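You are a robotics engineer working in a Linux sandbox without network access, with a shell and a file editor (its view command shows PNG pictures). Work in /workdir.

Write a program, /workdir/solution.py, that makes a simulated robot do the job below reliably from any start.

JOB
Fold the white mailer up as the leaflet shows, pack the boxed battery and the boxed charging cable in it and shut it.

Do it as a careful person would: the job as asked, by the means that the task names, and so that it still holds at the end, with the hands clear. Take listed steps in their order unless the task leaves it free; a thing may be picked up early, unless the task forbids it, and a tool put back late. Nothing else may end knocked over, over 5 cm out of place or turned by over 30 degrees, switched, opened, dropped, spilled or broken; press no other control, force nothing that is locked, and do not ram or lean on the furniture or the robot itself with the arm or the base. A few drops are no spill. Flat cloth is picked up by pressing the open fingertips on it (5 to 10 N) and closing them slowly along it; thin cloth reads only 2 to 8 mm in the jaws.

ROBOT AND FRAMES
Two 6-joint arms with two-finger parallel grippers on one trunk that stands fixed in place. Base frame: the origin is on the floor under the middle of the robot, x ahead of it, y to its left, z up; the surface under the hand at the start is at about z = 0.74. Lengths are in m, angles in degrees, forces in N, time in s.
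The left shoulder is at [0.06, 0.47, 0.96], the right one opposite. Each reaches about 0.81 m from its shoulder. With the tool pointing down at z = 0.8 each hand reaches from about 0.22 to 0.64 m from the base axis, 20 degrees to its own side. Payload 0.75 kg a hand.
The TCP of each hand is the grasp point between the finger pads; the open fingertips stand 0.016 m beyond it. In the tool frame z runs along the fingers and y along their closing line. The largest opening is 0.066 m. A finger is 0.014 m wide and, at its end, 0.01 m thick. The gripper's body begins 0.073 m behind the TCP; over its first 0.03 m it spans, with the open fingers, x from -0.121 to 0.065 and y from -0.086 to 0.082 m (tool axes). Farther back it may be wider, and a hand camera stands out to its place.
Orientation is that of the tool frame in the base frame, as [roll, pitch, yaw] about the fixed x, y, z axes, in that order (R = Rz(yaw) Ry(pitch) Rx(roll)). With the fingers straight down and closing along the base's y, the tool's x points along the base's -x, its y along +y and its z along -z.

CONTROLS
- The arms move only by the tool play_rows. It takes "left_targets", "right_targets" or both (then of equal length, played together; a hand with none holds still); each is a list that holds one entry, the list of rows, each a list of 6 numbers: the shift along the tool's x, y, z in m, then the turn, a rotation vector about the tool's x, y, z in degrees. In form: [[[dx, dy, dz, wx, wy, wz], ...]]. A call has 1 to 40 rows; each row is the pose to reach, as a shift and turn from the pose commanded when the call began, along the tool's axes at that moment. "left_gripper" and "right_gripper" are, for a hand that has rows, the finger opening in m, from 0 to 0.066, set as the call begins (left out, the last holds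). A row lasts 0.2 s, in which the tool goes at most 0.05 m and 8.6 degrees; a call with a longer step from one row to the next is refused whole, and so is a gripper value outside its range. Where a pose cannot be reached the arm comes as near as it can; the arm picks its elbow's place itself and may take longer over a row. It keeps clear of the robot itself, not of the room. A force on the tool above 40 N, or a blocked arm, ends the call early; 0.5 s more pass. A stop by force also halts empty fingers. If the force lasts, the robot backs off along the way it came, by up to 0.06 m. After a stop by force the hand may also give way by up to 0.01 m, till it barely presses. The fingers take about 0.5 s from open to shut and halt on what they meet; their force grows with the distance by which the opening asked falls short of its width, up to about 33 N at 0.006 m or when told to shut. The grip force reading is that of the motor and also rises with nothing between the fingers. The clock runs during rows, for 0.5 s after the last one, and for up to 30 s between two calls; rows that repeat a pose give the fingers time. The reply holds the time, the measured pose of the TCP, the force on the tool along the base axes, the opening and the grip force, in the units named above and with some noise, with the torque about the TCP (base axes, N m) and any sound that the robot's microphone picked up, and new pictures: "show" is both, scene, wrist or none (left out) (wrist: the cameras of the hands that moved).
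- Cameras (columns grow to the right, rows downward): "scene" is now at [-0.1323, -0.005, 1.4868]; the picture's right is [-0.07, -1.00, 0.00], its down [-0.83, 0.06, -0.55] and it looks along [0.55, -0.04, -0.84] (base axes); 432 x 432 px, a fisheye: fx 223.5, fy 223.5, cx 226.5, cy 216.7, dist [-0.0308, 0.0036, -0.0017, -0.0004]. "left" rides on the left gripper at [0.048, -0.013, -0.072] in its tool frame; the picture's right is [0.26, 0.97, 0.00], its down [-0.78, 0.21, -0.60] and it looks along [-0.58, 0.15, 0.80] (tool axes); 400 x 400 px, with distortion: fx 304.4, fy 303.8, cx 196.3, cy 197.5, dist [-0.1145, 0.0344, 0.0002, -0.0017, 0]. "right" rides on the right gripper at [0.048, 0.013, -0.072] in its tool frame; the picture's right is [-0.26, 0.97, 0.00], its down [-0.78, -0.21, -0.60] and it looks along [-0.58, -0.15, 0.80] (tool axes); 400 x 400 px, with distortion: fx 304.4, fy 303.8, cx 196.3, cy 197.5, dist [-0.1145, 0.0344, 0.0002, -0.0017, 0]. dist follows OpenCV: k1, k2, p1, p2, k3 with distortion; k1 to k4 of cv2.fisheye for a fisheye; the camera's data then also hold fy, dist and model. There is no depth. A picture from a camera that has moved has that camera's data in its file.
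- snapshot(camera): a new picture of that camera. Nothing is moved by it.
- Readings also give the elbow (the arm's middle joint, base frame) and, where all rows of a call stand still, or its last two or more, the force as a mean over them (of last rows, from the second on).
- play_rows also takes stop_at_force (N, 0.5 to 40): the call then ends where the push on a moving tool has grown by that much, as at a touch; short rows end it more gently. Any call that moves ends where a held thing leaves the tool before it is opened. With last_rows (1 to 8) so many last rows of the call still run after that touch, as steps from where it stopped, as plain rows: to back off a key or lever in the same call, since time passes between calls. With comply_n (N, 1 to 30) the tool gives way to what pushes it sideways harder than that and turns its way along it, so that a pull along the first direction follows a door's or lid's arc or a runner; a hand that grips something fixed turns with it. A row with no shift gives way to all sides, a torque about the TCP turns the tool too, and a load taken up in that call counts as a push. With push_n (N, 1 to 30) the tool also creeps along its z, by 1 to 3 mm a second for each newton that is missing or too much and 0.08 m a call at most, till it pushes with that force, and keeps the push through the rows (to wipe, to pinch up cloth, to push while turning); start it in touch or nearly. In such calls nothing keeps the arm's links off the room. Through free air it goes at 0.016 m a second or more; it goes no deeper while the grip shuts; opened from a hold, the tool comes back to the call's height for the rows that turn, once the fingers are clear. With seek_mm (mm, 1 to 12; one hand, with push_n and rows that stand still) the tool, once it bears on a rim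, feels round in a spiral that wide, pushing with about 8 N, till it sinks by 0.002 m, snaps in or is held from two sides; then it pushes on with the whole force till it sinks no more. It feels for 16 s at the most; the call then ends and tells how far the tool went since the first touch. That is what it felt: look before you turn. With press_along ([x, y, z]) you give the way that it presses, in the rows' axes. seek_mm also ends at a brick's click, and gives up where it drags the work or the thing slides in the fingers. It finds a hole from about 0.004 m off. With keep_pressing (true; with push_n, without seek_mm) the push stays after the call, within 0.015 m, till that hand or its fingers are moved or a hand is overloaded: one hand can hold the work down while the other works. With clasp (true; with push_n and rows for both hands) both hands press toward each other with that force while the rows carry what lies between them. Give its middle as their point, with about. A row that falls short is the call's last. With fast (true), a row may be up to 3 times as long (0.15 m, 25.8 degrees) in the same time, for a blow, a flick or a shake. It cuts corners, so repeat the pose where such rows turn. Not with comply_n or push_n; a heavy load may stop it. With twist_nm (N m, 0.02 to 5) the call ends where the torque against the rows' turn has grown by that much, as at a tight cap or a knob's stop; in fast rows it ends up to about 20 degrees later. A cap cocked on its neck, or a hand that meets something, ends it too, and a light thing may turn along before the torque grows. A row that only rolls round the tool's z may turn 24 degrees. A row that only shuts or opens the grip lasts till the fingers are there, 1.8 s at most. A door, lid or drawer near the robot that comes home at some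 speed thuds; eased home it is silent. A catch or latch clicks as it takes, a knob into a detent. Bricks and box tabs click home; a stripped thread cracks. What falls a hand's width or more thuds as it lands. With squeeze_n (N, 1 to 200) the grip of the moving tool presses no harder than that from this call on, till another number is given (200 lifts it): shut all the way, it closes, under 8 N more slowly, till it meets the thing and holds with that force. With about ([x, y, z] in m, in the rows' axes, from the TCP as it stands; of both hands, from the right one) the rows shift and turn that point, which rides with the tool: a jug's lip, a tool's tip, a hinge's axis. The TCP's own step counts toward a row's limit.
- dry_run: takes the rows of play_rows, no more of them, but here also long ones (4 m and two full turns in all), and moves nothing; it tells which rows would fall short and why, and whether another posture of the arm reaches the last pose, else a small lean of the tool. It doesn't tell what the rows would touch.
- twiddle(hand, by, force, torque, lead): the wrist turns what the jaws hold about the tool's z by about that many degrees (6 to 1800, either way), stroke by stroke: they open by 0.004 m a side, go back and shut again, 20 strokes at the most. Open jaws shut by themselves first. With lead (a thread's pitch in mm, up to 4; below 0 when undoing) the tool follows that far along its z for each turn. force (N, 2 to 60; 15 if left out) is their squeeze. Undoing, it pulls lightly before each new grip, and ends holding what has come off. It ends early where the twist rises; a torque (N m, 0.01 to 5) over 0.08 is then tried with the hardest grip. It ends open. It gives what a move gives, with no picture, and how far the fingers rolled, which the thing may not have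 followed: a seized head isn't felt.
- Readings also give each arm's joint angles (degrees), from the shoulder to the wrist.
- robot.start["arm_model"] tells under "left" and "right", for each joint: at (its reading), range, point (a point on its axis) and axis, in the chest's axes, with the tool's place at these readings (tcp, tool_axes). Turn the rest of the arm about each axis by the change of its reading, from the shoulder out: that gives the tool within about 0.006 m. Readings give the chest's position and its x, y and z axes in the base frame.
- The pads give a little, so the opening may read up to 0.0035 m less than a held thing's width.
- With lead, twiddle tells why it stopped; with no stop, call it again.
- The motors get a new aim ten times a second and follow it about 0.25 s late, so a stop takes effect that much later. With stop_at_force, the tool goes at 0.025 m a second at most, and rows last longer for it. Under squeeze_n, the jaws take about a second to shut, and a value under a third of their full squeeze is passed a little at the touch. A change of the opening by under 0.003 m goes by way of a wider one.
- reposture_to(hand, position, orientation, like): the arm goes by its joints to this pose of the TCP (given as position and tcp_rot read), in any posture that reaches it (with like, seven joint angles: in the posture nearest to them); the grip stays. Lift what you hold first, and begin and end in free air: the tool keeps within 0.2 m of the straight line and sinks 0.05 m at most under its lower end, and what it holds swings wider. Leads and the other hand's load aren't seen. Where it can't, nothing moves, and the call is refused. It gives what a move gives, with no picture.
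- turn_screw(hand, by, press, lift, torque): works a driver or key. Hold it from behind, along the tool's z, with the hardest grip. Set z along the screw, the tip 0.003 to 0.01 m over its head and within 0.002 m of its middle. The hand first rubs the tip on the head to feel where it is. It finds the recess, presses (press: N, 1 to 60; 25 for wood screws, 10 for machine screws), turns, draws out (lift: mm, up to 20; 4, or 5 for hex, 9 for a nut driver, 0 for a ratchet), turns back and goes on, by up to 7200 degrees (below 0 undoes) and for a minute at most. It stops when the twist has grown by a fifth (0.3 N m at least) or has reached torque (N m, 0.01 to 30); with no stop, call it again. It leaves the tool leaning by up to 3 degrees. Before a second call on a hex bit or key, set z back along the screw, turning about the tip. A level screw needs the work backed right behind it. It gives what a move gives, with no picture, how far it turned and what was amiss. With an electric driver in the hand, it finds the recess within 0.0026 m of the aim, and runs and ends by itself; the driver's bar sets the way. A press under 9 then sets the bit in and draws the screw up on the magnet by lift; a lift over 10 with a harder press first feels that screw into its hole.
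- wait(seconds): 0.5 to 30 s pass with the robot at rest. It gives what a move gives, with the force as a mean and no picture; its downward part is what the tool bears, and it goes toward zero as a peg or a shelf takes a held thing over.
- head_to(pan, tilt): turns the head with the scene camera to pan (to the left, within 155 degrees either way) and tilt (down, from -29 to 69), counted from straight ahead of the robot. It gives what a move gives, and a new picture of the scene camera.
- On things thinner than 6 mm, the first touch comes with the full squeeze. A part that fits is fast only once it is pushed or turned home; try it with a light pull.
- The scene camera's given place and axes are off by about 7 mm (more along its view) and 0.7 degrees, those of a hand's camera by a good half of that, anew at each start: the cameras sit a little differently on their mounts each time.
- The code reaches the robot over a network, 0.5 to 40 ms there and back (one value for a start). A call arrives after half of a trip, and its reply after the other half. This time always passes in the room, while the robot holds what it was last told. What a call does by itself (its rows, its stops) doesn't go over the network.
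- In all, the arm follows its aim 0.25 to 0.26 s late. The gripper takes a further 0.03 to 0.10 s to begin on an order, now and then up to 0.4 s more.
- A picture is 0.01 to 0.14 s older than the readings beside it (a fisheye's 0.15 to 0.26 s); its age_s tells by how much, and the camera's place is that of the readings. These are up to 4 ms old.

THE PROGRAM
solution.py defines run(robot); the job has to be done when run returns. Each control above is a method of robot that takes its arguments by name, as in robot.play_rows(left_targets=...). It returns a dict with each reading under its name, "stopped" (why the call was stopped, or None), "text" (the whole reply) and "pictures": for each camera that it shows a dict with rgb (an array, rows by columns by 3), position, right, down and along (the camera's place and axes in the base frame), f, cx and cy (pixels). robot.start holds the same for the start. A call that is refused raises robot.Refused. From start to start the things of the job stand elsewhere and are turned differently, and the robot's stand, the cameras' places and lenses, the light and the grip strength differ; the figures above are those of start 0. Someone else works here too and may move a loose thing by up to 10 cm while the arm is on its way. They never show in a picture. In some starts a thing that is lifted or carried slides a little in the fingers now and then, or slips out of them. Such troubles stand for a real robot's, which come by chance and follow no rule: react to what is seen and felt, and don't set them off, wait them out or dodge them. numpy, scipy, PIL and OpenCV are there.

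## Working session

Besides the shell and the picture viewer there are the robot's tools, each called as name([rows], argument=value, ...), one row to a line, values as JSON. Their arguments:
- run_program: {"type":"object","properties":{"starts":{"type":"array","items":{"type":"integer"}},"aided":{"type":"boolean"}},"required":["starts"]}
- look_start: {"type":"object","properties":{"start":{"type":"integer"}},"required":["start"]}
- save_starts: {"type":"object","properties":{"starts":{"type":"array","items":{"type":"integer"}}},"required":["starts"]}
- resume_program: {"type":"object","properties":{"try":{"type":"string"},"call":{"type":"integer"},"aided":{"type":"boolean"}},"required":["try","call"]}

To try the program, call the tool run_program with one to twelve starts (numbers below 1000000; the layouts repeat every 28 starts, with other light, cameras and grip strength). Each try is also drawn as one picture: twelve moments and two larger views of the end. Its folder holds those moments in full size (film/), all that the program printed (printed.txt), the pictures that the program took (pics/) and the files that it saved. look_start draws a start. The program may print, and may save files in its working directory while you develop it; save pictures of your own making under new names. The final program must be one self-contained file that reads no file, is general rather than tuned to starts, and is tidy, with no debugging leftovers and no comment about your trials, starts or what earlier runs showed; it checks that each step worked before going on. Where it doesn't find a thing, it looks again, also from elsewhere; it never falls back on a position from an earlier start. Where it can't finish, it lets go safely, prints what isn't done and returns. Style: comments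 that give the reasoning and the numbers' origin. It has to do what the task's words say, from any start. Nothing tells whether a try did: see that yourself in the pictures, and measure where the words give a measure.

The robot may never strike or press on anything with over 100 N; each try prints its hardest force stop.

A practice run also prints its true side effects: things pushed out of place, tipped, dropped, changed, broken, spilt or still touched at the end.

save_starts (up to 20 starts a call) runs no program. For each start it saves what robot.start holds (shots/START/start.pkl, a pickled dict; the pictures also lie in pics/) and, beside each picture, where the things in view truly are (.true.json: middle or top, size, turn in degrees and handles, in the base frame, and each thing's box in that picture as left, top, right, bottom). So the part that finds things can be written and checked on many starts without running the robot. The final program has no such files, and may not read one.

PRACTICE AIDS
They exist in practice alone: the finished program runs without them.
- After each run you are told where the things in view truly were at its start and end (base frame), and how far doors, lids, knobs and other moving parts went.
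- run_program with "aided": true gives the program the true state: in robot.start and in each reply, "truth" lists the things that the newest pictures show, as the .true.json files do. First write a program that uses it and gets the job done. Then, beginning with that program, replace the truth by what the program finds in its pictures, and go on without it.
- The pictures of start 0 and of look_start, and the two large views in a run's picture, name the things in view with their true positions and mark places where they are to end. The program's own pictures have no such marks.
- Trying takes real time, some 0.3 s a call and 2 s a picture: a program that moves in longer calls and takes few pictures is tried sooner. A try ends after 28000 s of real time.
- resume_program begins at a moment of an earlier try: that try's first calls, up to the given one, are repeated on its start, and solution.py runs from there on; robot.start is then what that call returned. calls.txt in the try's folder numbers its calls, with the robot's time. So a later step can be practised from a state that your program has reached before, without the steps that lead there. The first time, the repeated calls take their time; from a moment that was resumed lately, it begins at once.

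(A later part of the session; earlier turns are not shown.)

```bash
cd /workdir; wc -l n/*.py; cat b.sh last.sh
```

```text
   68 n/dev.py
   11 n/e1.py
   18 n/e10.py
   39 n/e2.py
   19 n/e3.py
   16 n/e4.py
   28 n/e5.py
   25 n/e6.py
   19 n/e7.py
   18 n/e8.py
   19 n/e9.py
  180 n/eye.py
   46 n/fold.py
  243 n/geo.py
   93 n/job.py
  157 n/rig.py
   63 n/steps.py
 1062 total
#!/bin/bash
cd /workdir; cat n/geo.py n/rig.py n/eye.py n/job.py n/fold.py n/dev.py "$@" > solution.py; python3 -m py_compile solution.py
#!/bin/bash
cd /workdir; d=$(ls -d runs/* | tail -1); echo $d; tail -${2:-80} $d/out.txt | cut -c1-260; tail -8 $d/printed.txt | cut -c1-300
n=$(ls $d/pics/*.png 2>/dev/null| grep -v "/000_" | grep -E "${1:-left|right}" | wc -l)
[ $n -gt 0 ] && python3 mont.py ${3:-5} ${4:-320} $(ls $d/pics/*.png | grep -v "/000_" | grep -E "${1:-left|right}" | tail -${5:-15})
```

```bash
cd /workdir; cat n/geo.py n/rig.py
```

```text
import cv2
import numpy as np
from scipy.optimize import least_squares
from scipy.sparse.csgraph import dijkstra
from scipy.spatial import ConvexHull
from scipy.spatial.transform import Rotation

LEFT, RIGHT = -1, 1
HANDS = (LEFT, RIGHT)
NAME = {LEFT: 'left', RIGHT: 'right'}
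TABLE = 740.0
X, Y, Z = np.eye(3)


def sin(a):
    return np.sin(np.radians(a))


def cos(a):
    return np.cos(np.radians(a))


def unit(v):
    return np.asarray(v, float) / np.linalg.norm(v)


def turn(vector):
    """Rotation matrix of a rotation vector in degrees."""
    return cv2.Rodrigues(np.radians(np.asarray(vector, float)))[0]


def turn_of(R):
    return np.degrees(Rotation.from_matrix(R).as_rotvec())


def pose(p=(0, 0, 0), R=np.eye(3)):
    T = np.eye(4)
    T[:3, :3], T[:3, 3] = R, p
    return T


def inv(T):
    return pose(-T[:3, :3].T @ T[:3, 3], T[:3, :3].T)


def apply(T, P):
    return np.asarray(P, float) @ T[:3, :3].T + T[:3, 3]


def twist(x):
    return pose(x[:3], turn(x[3:]))


def between(A, B, t):
    return pose(A[:3, 3] + (B[:3, 3] - A[:3, 3]) * t, A[:3, :3] @ turn(turn_of(A[:3, :3].T @ B[:3, :3]) * t))


def gap(A, B):
    c = (np.trace(A[:3, :3].T @ B[:3, :3]) - 1) / 2
    return np.linalg.norm(A[:3, 3] - B[:3, 3]), np.degrees(np.arccos(np.clip(c, -1, 1)))


def shifted(T, d):
    return pose(T[:3, 3] + d, T[:3, :3])


def wrap(a, period=360):
    return (a + period / 2) % period - period / 2


# ---------------------------------------------------------------- arms
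UPPER_ARM, FOREARM, HAND, TCP = np.array([60., 0, 300]), 300., 216., pose([0, 0, -16])
DOWN = np.diag([-1., 1, -1])


def shoulder(h):
    return np.array([60., -470 * h, 960])


def links(h, q):
    R = turn(Z * h * q[0]) @ turn(Y * q[1])
    elbow = shoulder(h) + R @ UPPER_ARM
    R = R @ turn(Y * q[2])
    wrist = elbow + R[:, 2] * FOREARM
    R = R @ turn(Z * h * q[3]) @ turn(Y * q[4]) @ turn(Z * h * q[5])
    return elbow, wrist, pose(wrist + R[:, 2] * HAND, R)


def fk(h, q):
    return links(h, q)[2]


def ik(h, T):
    w = T[:3, 3] - T[:3, 2] * HAND - shoulder(h)
    upper, kink = np.linalg.norm(UPPER_ARM), np.arctan2(UPPER_ARM[0], UPPER_ARM[2])
    bend = np.arccos(np.clip((w @ w - upper ** 2 - FOREARM ** 2) / (2 * upper * FOREARM), -1, 1))
    waist = np.degrees(np.arctan2(w[1], w[0]))
    lift = np.degrees(np.arctan2(np.hypot(w[0], w[1]), w[2]) - kink
                      - np.arctan2(FOREARM * np.sin(bend), upper + FOREARM * np.cos(bend)))
    elbow = np.degrees(bend + kink)
    M = (turn(Z * waist) @ turn(Y * (lift + elbow))).T @ T[:3, :3]
    roll, pitch, spin = np.degrees([np.arctan2(M[1, 2], M[0, 2]), np.arccos(np.clip(M[2, 2], -1, 1)),
                                    np.arctan2(M[2, 1], -M[2, 0])])
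    return np.array([h * waist, lift, elbow, h * roll, pitch, h * spin])


def joint_room(q):
    """Degrees left to the nearest joint limit, to the stretched elbow and to the straight wrist."""
    return min(68 - q[1], q[2] - 18, 165 - q[2], 165 - abs(q[3]), q[4] - 12, 123 - q[4], 172 - abs(q[5]))


def tilt(h, side, back, spin):
    """Orientation of hand h in the mailer's frame, the left one being the right one's mirror image.
    Upright, its bulky camera housing points to azimuth spin (0: own side, 90: lid); then the
    hand leans by `side` degrees to its own side and by `back` degrees toward the lid."""
    return turn([-back, h * side, 0]) @ turn(Z * (spin if h == RIGHT else 180 - spin)) @ DOWN


class Solid:
    """A convex part of the gripper."""

    def __init__(self, corners):
        self.corners = np.array(corners, float)
        self.planes = np.unique(ConvexHull(self.corners).equations.round(6), axis=0)

    @classmethod
    def block(cls, xs, ys, depths):
        return cls([(x, y, -d) for x in xs for y in ys for d in depths])

    def distance(self, P):
        return (P @ self.planes[:, :3].T + self.planes[:, 3]).max(1)


def finger_solid(sections):
    return Solid([(s * half, y, -depth) for depth, half, thick in sections for s in (-1, 1) for y in (0, thick)])


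FINGERTIP = Solid.block((-7, 7), (0, 10), (0, 20))
FINGER = finger_solid([(20, 12, 10), (64, 28, 29), (86, 28, 38)])
BODY = [Solid.block((-30, 30), (-84, 84), (88, 119)),
        Solid.block((-121, 0), (-23, 23), (97, 152)),
        Solid.block((0, 65), (-27, 27), (77, 110)),
        Solid.block((-33, 33), (-40, 40), (119, 240))]


def hand_distance(T, opening, P):
    """Distances of the points P from the fingertips, the rest of the fingers and the body of a hand at T."""
    L = apply(inv(T), P)
    F = np.c_[L[:, 0], abs(L[:, 1]) - opening / 2, L[:, 2]]
    return FINGERTIP.distance(F), FINGER.distance(F), np.min([b.distance(L) for b in BODY], 0)


def solid_points(solid):
    c = solid.corners
    pairs = [(a, b) for i, a in enumerate(c) for b in c[:i]]
    return np.unique(np.round([a + (b - a) * t for a, b in pairs for t in (0, .25, .5, .75, 1)]), axis=0)


FINGER_POINTS = np.r_[FINGERTIP.corners, solid_points(FINGER)[::3], FINGER.corners]
BODY_POINTS = np.concatenate([solid_points(b) for b in BODY])


def hand_points(T, opening):
    F = FINGER_POINTS + Y * opening / 2
    return apply(T, np.r_[F, F * [1, -1, 1]]), apply(T, BODY_POINTS)


# ---------------------------------------------------------------- mailer
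CARD = 1.8


def mirrored(half):
    return half + [(-x, y) for x, y in half[::-1]]


def make_panels():
    """name: (parent, point on the hinge, direction away from the hinge, outline in the flat blank)"""
    panels = {
        'floor': (None, (0, 0), (0, 1), mirrored([(90.7, -53.6), (90.7, 53.6)])),
        'front': ('floor', (0, -53.6), (0, -1),
                  mirrored([(4, -101.4), (9.5, -106), (11, -111.6), (88.4, -111.6), (88.4, -53.6)])),
        'back': ('floor', (0, 53.6), (0, 1), mirrored([(88.4, 53.6), (88.4, 111.6)])),
        'lid': ('back', (0, 111.6), (0, 1), mirrored([(82.3, 111.6), (82.3, 215.5)])),
        'tuck': ('lid', (0, 215.5), (0, 1),
                 mirrored([(79.3, 215.5), (79.3, 248.5), (77.8, 256), (73.5, 262.7), (67, 267), (59.3, 268.5)]))}
    ear = [(88.4, 55.6), (137, 58.5), (137, 94.8), (112.5, 108.8), (88.4, 110.3)]
    for s in HANDS:
        for name, parent, x0, outline in (
                ('front ear', 'front', 88.4, [(x, -y) for x, y in ear]),
                ('back ear', 'back', 88.4, ear),
                ('wing', 'lid', 82.3, [(82.3, 113), (100, 119.5), (108, 126), (117, 136.5), (131.3, 158),
                                       (131.3, 195), (82.3, 212.5)]),
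                ('outer', 'floor', 90.7, [(90.7, -54.8), (148.8, -54.8), (148.8, 54.8), (90.7, 54.8)]),
                ('top', ('outer', s), 148.8, [(148.8, -51.8), (153.6, -51.8), (153.6, 51.8), (148.8, 51.8)]),
                ('inner', ('top', s), 153.6, [(153.6, -51.8), (210, -48.8), (210, 48.8), (153.6, 51.8)])):
            panels[name, s] = (parent, (s * x0, 0), (s, 0), [(s * x, y) for x, y in outline])
    return {name: (parent, np.r_[at, CARD / 2], np.r_[away, 0.], np.array([(x, y, CARD / 2) for x, y in outline]))
            for name, (parent, at, away, outline) in panels.items()}


def spread(outline, step):
    """Points along an outline and on a grid inside it."""
    rim = [a + (b - a) * t for a, b in zip(outline, np.roll(outline, -1, 0))
           for t in np.linspace(0, 1, int(np.linalg.norm(b - a) / step * 1.5) + 1, endpoint=False)]
    low, high = outline.min(0), outline.max(0)
    grid = [(x, y, low[2]) for x in np.arange(low[0] + step, high[0], step) for y in np.arange(low[1] + step, high[1], step)
            if cv2.pointPolygonTest(outline[:, :2].astype(np.float32), (x, y), False) > 0]
    return np.array(rim + grid)


PANELS = make_panels()
PANEL_POINTS = {name: spread(panel[3], 11) for name, panel in PANELS.items()}


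def frames(folds):
    """Where each panel of the flat blank has gone at these fold angles."""
    out = {}
    for name, (parent, at, away, _) in PANELS.items():
        R = turn(np.cross(away, Z) * folds.get(name, 0))
        out[name] = out[parent] @ pose(at - R @ at, R) if parent else np.eye(4)
    return out


def mailer_pose(place):
    return pose([place[0], place[1], TABLE], turn(Z * place[2]))


def on_panel(folds, name, x, y):
    """A point of a panel's outside, given in the flat blank, and the panel's inward normal."""
    T = frames(folds)[name]
    return apply(T, [x, y, 0]), T[:3, 2]


def tip_reach(R, direction, opening=0):
    """How far the fingertips stand out from their middle in a direction."""
    d = R.T @ direction
    return 7 * abs(d[0]) + (10 + opening / 2) * abs(d[1])


def pushing(folds, name, x, y, R):
    """Pose in which the shut fingertips touch a panel's outside about this point."""
    p, n = on_panel(folds, name, x, y)
    return pose(p - n * tip_reach(R, n), R)


# ---------------------------------------------------------------- motion
class Failed(Exception):
    """A step did not work out."""


STIFFNESS = np.radians([80, 130, 220, 20, 50, 10]) * 1000
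PARK = {h: pose([300, -400 * h, 985], DOWN) for h in HANDS}
WIDEST = 66


def droop(h, q):
    """How far each joint sags under the arm's weight and how far its friction holds it back, in degrees."""
    upper, fore = sin(q[1] + 11.3), sin(q[1] + q[2])
    hand = fore * cos(q[4]) + cos(q[1] + q[2]) * sin(q[4]) * cos(q[3])
    sag = np.array([0, 1.03 * upper + .8 * fore + .17 * hand, .37 * fore, -.48 * fore * sin(q[4]) * sin(q[3]), 0, 0])
    return sag, np.array([.15, .58, .33, .12, .26, .2]) + [0, .41, .3, .26, 0, 0] * abs(sag)


def jacobian(h, q):
    tip = fk(h, q)[:3, 3]
    return np.array([fk(h, q + 0.01 * e)[:3, 3] - tip for e in np.eye(6)]).T / np.radians(0.01)


class Arm:
    def __init__(self, h):
        self.h = h
        self.zero, self.mount = np.zeros(6), np.zeros(6)
        self.opening = WIDEST

    def adopt(self, command, q):
        self.command, self.q, self.pulled, self.force = command, q, q, np.zeros(3)
        sag, friction = droop(self.h, q)
        self.lag = np.clip((ik(self.h, command) + sag - q) / friction, -1, 1)

    def aim(self):
        return fk(self.h, self.q + self.zero)

    def joints(self, T):
        q = ik(self.h, T) - self.zero
        if joint_room(q) < 0:
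            raise Failed(f'the {NAME[self.h]} hand cannot reach a pose {q.round()}')
        return q

    def command_for(self, q, force):
        pulled = q + (jacobian(self.h, q).T @ force / STIFFNESS if force.any() else 0)
        self.lag = np.clip(self.lag + (pulled - self.pulled) / 0.1, -1, 1)
        self.q, self.pulled, self.force = q, pulled, force
        sag, friction = droop(self.h, q)
        return fk(self.h, pulled - sag + friction * self.lag)


class Rig:
    def __init__(self, robot):
        self.robot, self.last = robot, robot.start
        self.arm = {h: Arm(h) for h in HANDS}
        self.heard = ''

    def call(self, name, **args):
        reply = getattr(self.robot, name)(**args)
        note_call(self, name, reply)
        if 'left_position' in reply:
            self.last = reply
        self.heard += reply['text']
        return reply

    def read_pose(self, h):
        R = Rotation.from_euler('xyz', self.last[NAME[h] + '_tcp_rot'], degrees=True).as_matrix()
        return pose(np.array(self.last[NAME[h] + '_position']) * 1000, R) @ inv(TCP)

    def read_joints(self, h):
        return ik(h, self.read_pose(h))

    def tip(self, h):
        return fk(h, self.read_joints(h) + self.arm[h].zero)

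    def width(self, h):
        return self.last[NAME[h] + '_gripper_width'] * 1000

    def reposture(self, h, T):
        tcp = T @ TCP
        self.call('reposture_to', hand=NAME[h], position=(tcp[:3, 3] / 1000).tolist(),
                  orientation=Rotation.from_matrix(tcp[:3, :3]).as_euler('xyz', degrees=True).tolist())
        self.arm[h].adopt(T, self.read_joints(h))

    def play(self, paths, rest=1, grip=None, **options):
        """paths: for each hand a list of (joints, force), one entry per row."""
        count = max(map(len, paths.values())) + rest
        check_hands(self, paths, grip)
        for first in range(0, count, 40):
            args = dict(options)
            for h, path in paths.items():
                arm = self.arm[h]
                origin, rows = inv(arm.command @ TCP), []
                for i in range(first, min(count, first + 40)):
                    T = arm.command_for(*path[min(i, len(path) - 1)])
                    shift, angle = gap(arm.command @ TCP, T @ TCP)
                    arm.command = between(arm.command, T, 1 / max(1, shift / 46, angle / 8.3))
                    step = origin @ arm.command @ TCP
                    rows.append(np.r_[step[:3, 3] / 1000, turn_of(step[:3, :3])].tolist())
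                args[NAME[h] + '_targets'] = [rows]
                if grip and h in grip and first == 0:
                    arm.opening = grip[h]
                    args[NAME[h] + '_gripper'] = grip[h] / 1000
            reply = self.call('play_rows', **args)
            if reply['stopped']:
                for h in HANDS:
                    self.arm[h].adopt(self.read_pose(h), self.read_joints(h))
                raise Failed(reply['stopped'])
        return reply

    def move(self, targets, step=12, push=None, **options):
        """Straight lines through the poses given for each hand, `step` mm a row."""
        targets = {h: [T] if np.ndim(T) == 2 else T for h, T in targets.items()}
        at = {h: self.arm[h].aim() for h in targets}
        force = {h: np.array((push or {}).get(h, self.arm[h].force), float) for h in targets}
        paths = {h: [] for h in targets}
        for k in range(max(map(len, targets.values()))):
            to = {h: poses[min(k, len(poses) - 1)] for h, poses in targets.items()}
            shift, angle = np.max([gap(at[h], to[h]) for h in targets], 0)
            rows = int(np.ceil(max(shift / step, angle / 5.5, 0.5) - 0.01))
            for h in targets:
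                paths[h] += [(self.arm[h].joints(between(at[h], to[h], (i + 1) / rows)), force[h]) for i in range(rows)]
            at = to
        return self.play(paths, **options)

    def swing(self, routes, **options):
        """Through the joint positions given for each hand, evenly in the joints."""
        paths = {}
        for h, route in routes.items():
            paths[h] = []
            for a, b in zip([self.arm[h].q] + route, route):
                poses = [fk(h, q) for q in np.linspace(a, b, 11)]
                shift, angle = 10 * np.max([gap(A, B) for A, B in zip(poses, poses[1:])], 0)
                rows = int(max(shift / 35, angle / 7)) + 1
                paths[h] += [(a + (b - a) * min(1, (i + 1) / (rows + 0.3)), np.zeros(3)) for i in range(rows + 1)]
        reply = self.play(paths, **options)
        for h in routes:
            arm = self.arm[h]
            shift, angle = gap(self.tip(h), arm.aim())
            if shift > 4 or angle > 2:
                say('RESYNC', h, shift, angle)
                q = arm.q
                self.reposture(h, arm.command)
                reply = self.play({h: [(q, np.zeros(3))]}, **options)
        return reply

    def press(self, h, force):
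        arm = self.arm[h]
        return self.play({h: [(arm.q, f) for f in np.linspace(arm.force, force, 5)[1:]]}, rest=0)

    def grip(self, openings, rest=4, **options):
        return self.play({h: [(self.arm[h].q, self.arm[h].force)] for h in openings}, rest, openings, **options)

    def wait(self, seconds):
        return self.call('wait', seconds=seconds)
```

```bash
cd /workdir; cat n/job.py n/fold.py n/dev.py
```

```text
# ---------------------------------------------------------------- the job
class Job:
    def __init__(self, robot):
        self.rig = Rig(robot)
        self.folds = {}

    def world(self, T):
        return mailer_pose(self.place) @ np.array(T)

    def where(self, h):
        return inv(mailer_pose(self.place)) @ self.rig.tip(h)

    def aim(self, h):
        return inv(mailer_pose(self.place)) @ self.rig.arm[h].aim()

    def move(self, targets, **options):
        return self.rig.move({h: self.world(T) for h, T in targets.items()}, **options)

    def clearance(self, h, q, opening, cloud):
        T = fk(h, q + self.rig.arm[h].zero)
        fingers, body = hand_points(T, opening)
        P = np.r_[fingers, body]
        other = np.concatenate(hand_points(self.rig.arm[-h].aim(), self.rig.arm[-h].opening))
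        return min(np.min(hand_distance(T, opening, cloud)), np.min(hand_distance(T, opening, other)) - 3,
                   fingers[:, 2].min() - TABLE, body[:, 2].min() - TABLE - 10,
                   np.maximum(P[:, 0] - 172, P[:, 2] - 826).min() + 8,
                   (630 + 0.3 * np.clip(P[:, 2] - TABLE, 0, None) - P[:, 0]).min(), 10 * joint_room(q) + 20)

    def travel(self, h, T, opening=None, **options):
        """Through free air to a pose in the base frame."""
        arm, F = self.rig.arm[h], frames(self.folds)
        opening = arm.opening if opening is None else opening
        cloud = np.concatenate([apply(mailer_pose(self.place) @ F[name], P) for name, P in PANEL_POINTS.items()])
        if opening < arm.opening:
            self.rig.grip({h: opening}, rest=1)
        start, goal = arm.q, arm.joints(T)
        ends = [self.clearance(h, q, arm.opening, cloud) for q in (start, goal)]

        def free(a, b):
            for q in np.linspace(a, b, int(abs(b - a).max() / 3) + 3)[1:]:
                tip = fk(h, q)
                need = min(25, *(room - 3 + 0.15 * gap(tip, fk(h, end))[0] for room, end in zip(ends, (start, goal))))
                if self.clearance(h, q, arm.opening, cloud) < need:
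                    return False
            return True

        def backed(T):
            poses = [shifted(T, d * way) for d in (40, 90, 150) for way in (-T[:3, 2], Z, unit(Z - h * Y), -h * Y)]
            return [q for q in (ik(h, P) - arm.zero for P in poses) if joint_room(q) > 0]
        nodes = np.array([start, goal] + backed(arm.aim()) + backed(T)
                         + [ik(h, PARK[h]) * [1, 1, 1, 1, 1, 0] + [0, 0, 0, 0, 0, a] for a in (-140, -45, 50, 140)])
        cost, checked = abs((nodes[:, None] - nodes) * [3, 3, 3, 1, 1, 0.7]).max(2) + 10, set()
        while True:
            length, before = dijkstra(cost, indices=0, return_predecessors=True)
            if np.isinf(length[1]):
                raise Failed(f'no free way for the {NAME[h]} hand')
            route = [1]
            while route[0]:
                route.insert(0, before[route[0]])
            for a, b in zip(route, route[1:]):
                if (a, b) not in checked and not free(nodes[a], nodes[b]):
                    cost[a, b] = cost[b, a] = np.inf
                    break
                checked.add((a, b))
            else:
                break
        reply = self.rig.swing({h: list(nodes[route[1:]])}, **options)
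        if opening > arm.opening:
            self.rig.grip({h: opening}, rest=1)
        return reply

    def approach(self, h, T, opening, way=Z * 25):
        self.travel(h, self.world(shifted(T, way)), opening)

    def hold(self, h, x, y, lean, opening=0, force=12):
        R = tilt(h, *lean)
        T = pose([h * x, y, CARD + tip_reach(R, Z, opening)], R)
        self.approach(h, T, opening)
        self.move({h: [shifted(T, Z * 8), shifted(T, Z * 3), T]}, step=8, rest=0)
        self.rig.press(h, -force * Z)

    def let_go(self, h, way=Z * 25):
        self.rig.press(h, 0 * Z)
        self.move({h: shifted(self.aim(h), way)})

    def set_up(self):
        for h in HANDS:
            self.rig.reposture(h, PARK[h])
        view = View(self.rig.call('head_to', pan=0, tilt=56)['pictures']['scene'])
        score, self.place = find_blank(view)
        self.place = calibrate(self.rig, self.place)


def keyed(knots, step=9):
    """Rows at even steps of the first column, interpolated between the knots."""
    knots = np.array(knots, float)
    return [knots[0]] + [k for a, b in zip(knots, knots[1:]) for k in np.linspace(a, b, int(abs(b[0] - a[0]) / step) + 2)[1:]]


def leading(R, p, direction):
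    """Pose that puts the outer edge of the shut finger that leads in this direction at p."""
    return pose(p - R[:, 1] * 10 * np.sign(R[:, 1] @ direction), R)


def swung(folds, name, across, angle, radius):
    """The point of a panel's outside at this distance from its hinge, if the panel is turned to this angle."""
    parent, hinge, away, _ = PANELS[name]
    return apply(frames(folds)[parent], hinge + across * abs(np.cross(away, Z)) + radius * (away * cos(angle) + Z * sin(angle))
                 + CARD / 2 * (away * sin(angle) - Z * cos(angle)))


def lifting(h, folds, name, across, knots, sink=0):
    """knots: angle, radius, the hand's three tilt angles"""
    return [leading(tilt(h, *lean), swung(folds, name, across, angle, radius) - Z * sink, -PANELS[name][2])
            for angle, radius, *lean in keyed(knots)]


def catch_edge(job, h, name, across, length, lean):
    """Puts the finger on the table before a flat panel's edge and presses it against that edge."""
    def at(angle, radius, sink):
        return lifting(h, job.folds, name, across, [(angle, length + radius, *lean)], sink)[0]
    job.approach(h, at(0, 8, 0), 0, Z * 15)
    job.move({h: at(0, 8, 4)}, step=5)
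    sink = at(0, 8, 0)[2, 3] - job.where(h)[2, 3] + 1
    job.move({h: [at(0, 8, sink), at(0, -7, sink)]}, step=3)
    say('catch', name, round(sink, 1), job.where(h)[:3, 3] - at(0, 0, 0)[:3, 3])
    job.move({h: [at(a, -7, sink) for a in (11, 22, 33, 44)]}, step=6, rest=3)
    truth(job, 'pass1', (NAME[h],), False)
    job.move({h: [at(36, 8, sink), at(18, 9, sink), at(0, 7, sink - 1), at(0, -6, sink - 1)]}, step=6)
    truth(job, 'pass2', (NAME[h],), False)
    return sink - 1


def pinching(folds, name, x, y, pitch, flip):
    """Pose of a hand that holds a panel at this point of the flat blank, its fingers lying in the panel's plane."""
    z = -np.array([np.sign(x) * cos(pitch), sin(pitch), 0])
    return frames(folds)[name] @ pose([x, y, CARD / 2], np.c_[np.cross(Z * flip, z), Z * flip, z])
import pickle,traceback
LOG=[]; TRUTH={}; SEEN={}
def say(*a):
    np.set_printoptions(precision=1,suppress=True,linewidth=200)
    open('out.txt','a').write(' '.join(str(x) for x in a)+'\n')
def note_call(rig,name,r):
    rig.n=getattr(rig,'n',0)+1
    LOG.append(dict(n=rig.n,name=name,r=r,arm={h:dict(a.__dict__) for h,a in rig.arm.items()}))
    extra=[l[:170] for l in r['text'].split('\n') if l.strip() and not l.startswith(('left_','right_','time','chest','head','taken','stops so far')) and 'joints allow' not in l]
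    if extra: say('call',rig.n,extra)
def flat(o):
    if type(o).__name__ in CLS: return ('@obj',type(o).__name__,flat(o.__dict__))
    if isinstance(o,dict): return {k:flat(v) for k,v in o.items()}
    if isinstance(o,list): return [flat(v) for v in o]
    return o
CLS=('Job','Rig','Arm','View','Item')
def unflat(o):
    if isinstance(o,tuple) and len(o)==3 and isinstance(o[0],str) and o[0]=='@obj':
        x=object.__new__(globals()[o[1]]); x.__dict__.update(unflat(o[2])); return x
    if isinstance(o,dict): return {k:unflat(v) for k,v in o.items()}
    if isinstance(o,list): return [unflat(v) for v in o]
    return o
def ckpt(job,name):
    rb=job.rig.robot; job.rig.robot=None; job.rig.heard=job.rig.heard[-3000:]
    pickle.dump(flat(job),open(f'ck_{name}.pkl','wb')); job.rig.robot=rb; say('CKPT',name,'call',job.rig.n,'t',job.rig.last['time_s'])
def restore(robot,path):
    job=unflat(pickle.load(open('/workdir/runs/'+path,'rb'))); job.rig.robot=robot; return job
TN={'front wall':'front','back wall':'back','lid':'lid','tuck flap':'tuck','white mailer':'floor'}
for _s in HANDS:
    for _a,_b in (('front ear','front ear'),('back ear','back ear'),('lid wing','wing'),('outer wall','outer'),('wall top','top'),('inner wall','inner')): TN[NAME[_s]+' '+_a]=(_b,_s)
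def short(n): return n if isinstance(n,str) else NAME[n[1]][0].upper()+''.join(w[0] for w in n[0].split())
def fmt(folds): return ' '.join(f'{short(n)}={a:.0f}' for n,a in folds.items() if abs(a)>0.9 or n in SEEN)
def parse_truth(things):
    t={TN.get(x['name'].replace('white mailer ',''),x['name']):x for x in things}
    return t
def truth(job,tag='',cams=('scene',),adopt=True):
    """aided: print the true state and take it over"""
    t={}
    for c in cams: t.update(parse_truth(job.rig.call('snapshot',camera=c).get('truth',[])))
    if not t: return t
    TRUTH.update(t); folds={n:t[n]['now'] for n in PANELS if n in t and 'now' in t[n]}
    allf={**job.folds,**folds}; F=frames(allf)
    known=[n for n in folds if n in ('front','back','lid','tuck') and (PANELS[n][0]=='floor' or PANELS[n][0] in folds) or n[0]=='outer']
    A=np.array([apply(F[n],PANELS[n][1]) for n in known]+([[0,0,0]] if 'floor' in t else []))
    Bw=np.array([t[n]['pivot'] for n in known]+([t['floor']['centre']] if 'floor' in t else []))*1000
    if len(A)<2: say('  T',job.rig.n,tag,'?',fmt(folds)); return t
    f=lambda x:np.r_[(apply(mailer_pose(x),A)-Bw)[:,:2].ravel(),(x[2]-t['floor']['yaw'])*2 if 'floor' in t else 0]
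    p=least_squares(f,job.place).x
    if not hasattr(job,'bias'): job.bias=job.place-p; job.bias[2]=0
    say('T',job.rig.n,tag,'moved',p+job.bias-job.place,*(['tilt',t['floor']['tilt']] if t.get('floor',{}).get('tilt') else []),fmt({n:a for n,a in folds.items() if abs(a-SEEN.get(n,999))>0.7}))
    SEEN.update({n:a for n,a in folds.items() if abs(a-SEEN.get(n,999))>0.7})
    if adopt: job.place=p+job.bias; job.folds=allf
    return t
def run(robot):
    try: main(robot)
    except Exception as e: say(traceback.format_exc()[-900:])
    finally: pickle.dump(LOG,open('log.pkl','wb'))
def check_hands(rig,paths,grip):
    worst=999
    for i in range(0,max(map(len,paths.values()))):
        T={h:fk(h,(paths[h][min(i,len(paths[h])-1)][0] if h in paths else rig.arm[h].q)+rig.arm[h].zero) for h in HANDS}
        if gap(T[LEFT],T[RIGHT])[0]>400: continue
        w={h:(grip or {}).get(h,rig.arm[h].opening) for h in HANDS}
        worst=min(worst,*(np.min(hand_distance(T[h],w[h],np.concatenate(hand_points(T[-h],w[-h])))) for h in HANDS))
    if worst<20: say('HANDS',rig.n+1,round(worst))
def go(J,h,poses,tag,cams=None,**k):
    J.move({h:poses},**k); e=J.where(h)[:3,3]-J.aim(h)[:3,3]
    truth(J,f'{tag} e{e.round(1)} w{J.rig.width(h):.0f} F{np.round(J.rig.last[NAME[h]+"_wrist_force"])}',cams or ('scene',NAME[h]))
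```

```bash
cd /workdir; cat n/steps.py n/e2.py n/e8.py n/e9.py
```

```text
def straddle(h,x,z,lean,opening,y=-4):
    R=tilt(h,lean,-3,-90)
    return pose([h*(x-opening/2*cos(lean)),y,z+opening/2*sin(lean)],R)
def lead(h,x,z,lean,opening=0,y=-4):
    R=tilt(h,lean,-3,-90); d=opening/2+10
    return pose([h*(x+d*cos(lean)),y,z-d*sin(lean)],R)
def polar(a,r): return 90.7+r*cos(a),0.9+r*sin(a)
def pinch_front(J,h,x=60,z=36,lean=28):
    T=pose([x*h,-53.6,z],tilt(h,lean,0,0)); off=-Y*46*cos(J.folds['front'])
    J.approach(h,shifted(T,off),30,-T[:3,2]*45); J.move({h:shifted(T,off)})
    J.rig.grip({h:0},squeeze_n=200)
    go(J,h,[T],'pinched',('scene',NAME[-h]),step=2)
def ear(J,h,wall,peak):
    n=(wall+' ear',h); k=-1 if wall=='front' else 1
    u,r,t0,t1=(36,27,(39,-1,65),(44,-1,66)) if k<0 else (35,33,(52,-14,155),(52,-19,153))
    def P(a0,a1):
        return [pushing({**J.folds,wall:np.interp(a,(0,90),(J.folds[wall],92)),n:a},n,h*(88.4+u),k*(53.6+r),tilt(h,*np.add(t0,np.subtract(t1,t0)*max(a,0)/147))) for a, in keyed([[a0],[a1]],10)]
    a0=min(J.folds.get(n,0),0)-22
    J.approach(h,P(a0,0)[0],0,np.array([h*15,0,20]))
    go(J,h,P(a0,peak),f'{n}',step=7)
    J.rig.wait(5)
    go(J,h,P(peak,66),'rest',step=10)
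    J.move({h:shifted(J.aim(h),np.array([h*25,0,25]))})
def side_up(J,h):
    g=J.rig; n=('inner',h)
    s=catch_edge(J,h,n,-8,56.4,(-8,-8,-90))
    L=lambda *k:lifting(h,J.folds,n,-8,k,s); J.folds[('top',h)]=J.folds[('outer',h)]=0
    go(J,h,L((0,50,-8,-8,-90),(25,50,4,-6,-90),(62,45,8,-3,-90)),'62',step=5)
    A=lambda *k:[lead(h,*polar(a,r),l,0) for a,r,l in keyed(k)]
    go(J,h,A((25,91,9),(60,91,13),(114,90,17))[1:],'up',step=8)
    g.wait(4)
    go(J,h,A((114,90,17),(56,92,13))[1:]+[lead(h,160,85,13),lead(h,185,85,13)],'back',step=12)
def nudge(J,h):
    P=lambda *k:[pushing({'back':a},('wing',h),h*114,185,tilt(h,35,8,175)) for a, in keyed(k,4)]
    J.approach(h,P([72])[0],0,np.array([h*15,5,10]))
    go(J,h,P([72],[97]),'nudge',('scene',),step=6,rest=3)
    go(J,h,P([97],[78]),'nudged',('scene',),step=8)
def inward(J,h,a,b): return {h:J.world(pose())[:3,:3]@[-h*a,0,-b]}
def stroke(J,h):
    A=lambda *k:[lead(h,*polar(a,r),l,0) for a,r,l in keyed(k)]
    J.approach(h,lead(h,170,40,14,0),0,np.array([h*8,0,30]))
    J.move({h:lead(h,170,40,14,0)})
    go(J,h,A((30,74,14),(60,70,15),(94,68,8)),'stop',step=6)
    go(J,h,[lead(h,82,66,0)],'s1',step=2,push=inward(J,h,5,4),rest=2)
    go(J,h,[lead(h,79,61,-8)],'s2',step=2,push=inward(J,h,4,8),rest=2)
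    go(J,h,[lead(h,79,60,-8)],'s3',step=2,push=inward(J,h,2,10),rest=20)
    J.move({h:lead(h,79,61,-5)},push={h:0*Z})
    go(J,h,[lead(h,95,75,0),lead(h,120,105,10)],'free',step=6)
def roll_in(J,h):
    g=J.rig; w=42
    go(J,h,[lead(h,122,88,19,w)],'open',grip={h:w},step=8,rest=2)
    go(J,h,[lead(h,*polar(a,r),19,w) for a,r in keyed([(66,76),(80,69),(115,66)])],'arc',step=5)
    go(J,h,[straddle(h,91,40,15,w)],'d',step=3,push=inward(J,h,2,0))
    go(J,h,[straddle(h,91,19,3,w)],'e',step=3,push=inward(J,h,2,0))
    go(J,h,[straddle(h,88,18,0,0)],'centre',step=4,push={h:0*Z})
    ckpt(J,f'centre{h}')
    g.grip({h:0},squeeze_n=200); truth(J,f'shut {g.width(h)}',(NAME[h],))
    g.grip({h:0},rest=6,squeeze_n=3); truth(J,f'eased {g.width(h)}',(NAME[h],))
    go(J,h,[straddle(h,88,14,0,0)],'down',push=inward(J,h,0,4),step=1,rest=3)
    g.grip({h:24},squeeze_n=200)
    go(J,h,[straddle(h,88,20,0,0),straddle(h,88,85,0,0)],'up',push={h:0*Z})
def unpinch(J,h):
    J.rig.grip({h:24}); T=J.aim(h); J.move({h:shifted(T,-T[:3,2]*50)})
def lift_front(J):
    g=J.rig; h=LEFT
    J.hold(RIGHT,57,44,(24.9,14.9,211),56); truth(J,'held',('left',))
    s=catch_edge(J,h,'front',-45,58,(5,12,0))
    L=lambda *k:lifting(h,J.folds,'front',-45,k,s)
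    J.move({h:L((0,50,5,12,0),(45,50,10,5,0),(75,44,15,-4,3))},step=5,rest=0)
    s=0
    go(J,h,L((75,44,15,-4,3),(110,44,22,-2,3),(125,45,24,-1,3)),'peak',step=6)
    g.wait(5)
    go(J,h,L((125,45,24,-1,3),(110,46,22,-2,3),(55,48,15,-4,3)),'rest',('left','scene'),step=8)
def lift_ear(J):
    g=J.rig; h=LEFT; n=('back ear',h)
    s=catch_edge(J,h,n,76,48.6,(-5,-8,95))
    L=lambda *k:lifting(h,J.folds,n,76,k,s)
    J.move({h:L((0,41,-5,-8,95),(45,41,3,-5,100))},step=4,rest=0)
    go(J,h,L((45,41,3,-5,100),(75,35,12,-3,105),(112,36,24,-1,110)),'112',step=5)
    g.wait(5)
    go(J,h,L((112,36,24,-1,110),(40,40,20,-1,110)),'rest',step=8)
def back_wall(J):
    g=J.rig; h=LEFT; n=('back ear',h)
    J.let_go(h,Z*40-X*20); J.let_go(RIGHT)
    J.hold(RIGHT,143,-4,(39,-8.3,168),58,22); truth(J,'held',('scene',))
    def P(*knots):
        return [pinching({'back':a,n:e},n,-88.4-28,53.6+46,p,-1) for a,e,p in keyed(knots,7)]
    T=P((0,62,23))[0]
    J.approach(h,T,26,-T[:3,2]*30); J.move({h:T},step=6)
    g.grip({h:0},squeeze_n=15); say(g.width(h))
    go(J,h,P((0,62,23),(70,31,43),(105,-33,38)),'105',('scene',),step=5)
    go(J,h,P((105,-33,38),(163,-65,30)),'163',('scene','right','left'),step=5)
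    g.wait(6); truth(J,'wait',('scene','left'))
    go(J,h,P((163,-65,30),(105,-33,38),(93,15,41)),'93',('scene',),step=5)
    g.grip({h:26}); T=J.aim(h); J.move({h:shifted(T,-T[:3,2]*35)}); truth(J,'free',('scene','left'))
def main(robot):
    J=restore(robot,'024_start5/ck_canon.pkl')
    lift_front(J)
    lift_ear(J)
    ckpt(J,'ear')
    back_wall(J)
    ckpt(J,'back')
def back_wall(J):
    g=J.rig; h=LEFT; n=('back ear',h)
    J.let_go(h,Z*40-X*20); J.let_go(RIGHT)
    J.hold(RIGHT,180,0,(24,0,0),66,17); truth(J,'held',('scene',))
    def P(*knots):
        return [pinching({'back':a,n:e},n,-88.4-28,53.6+46,p,-1) for a,e,p in keyed(knots,7)]
    T=P((0,62,23))[0]
    J.approach(h,T,26,-T[:3,2]*30); J.move({h:T},step=6)
    g.grip({h:0},squeeze_n=15); say(g.width(h))
    go(J,h,P((0,62,23),(70,28,41),(105,-40,40)),'105',('scene',),step=5)
    go(J,h,P((105,-40,40),(163,-70,29)),'163',('scene','right','left'),step=5)
    g.wait(6); truth(J,'wait',('scene','left'))
    go(J,h,P((163,-70,29),(105,-40,40),(93,10,41)),'93',('scene',),step=5)
    g.grip({h:26}); T=J.aim(h); J.move({h:shifted(T,-T[:3,2]*35)}); truth(J,'free',('scene','left'))
def main(robot):
    J=restore(robot,'048_start5/ck_ear.pkl')
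    back_wall(J)
    ckpt(J,'back')
def main(robot):
    J=restore(robot,'051_start5/ck_ears.pkl'); g=J.rig; h=LEFT
    side_up(J,h)
    J.folds.update({('outer',h):44,('inner',h):32})
    nudge(J,h)
    stroke(J,h); roll_in(J,h)
    J.folds.update({(k,h):90 for k in ('outer','top','inner','front ear','back ear')})
    unpinch(J,RIGHT); truth(J,'unpinched')
    J.travel(RIGHT,PARK[RIGHT])
    ckpt(J,'left')
    pinch_front(J,LEFT,48,38,28); h=RIGHT
    ear(J,h,'back',140); ear(J,h,'front',135)
    ckpt(J,'ears')
    side_up(J,h)
    J.folds.update({('outer',h):44,('inner',h):32})
    stroke(J,h); roll_in(J,h)
    J.folds.update({(k,h):90 for k in ('outer','top','inner','front ear','back ear')})
    unpinch(J,LEFT); truth(J,'unpinched')
    ckpt(J,'tray')
```

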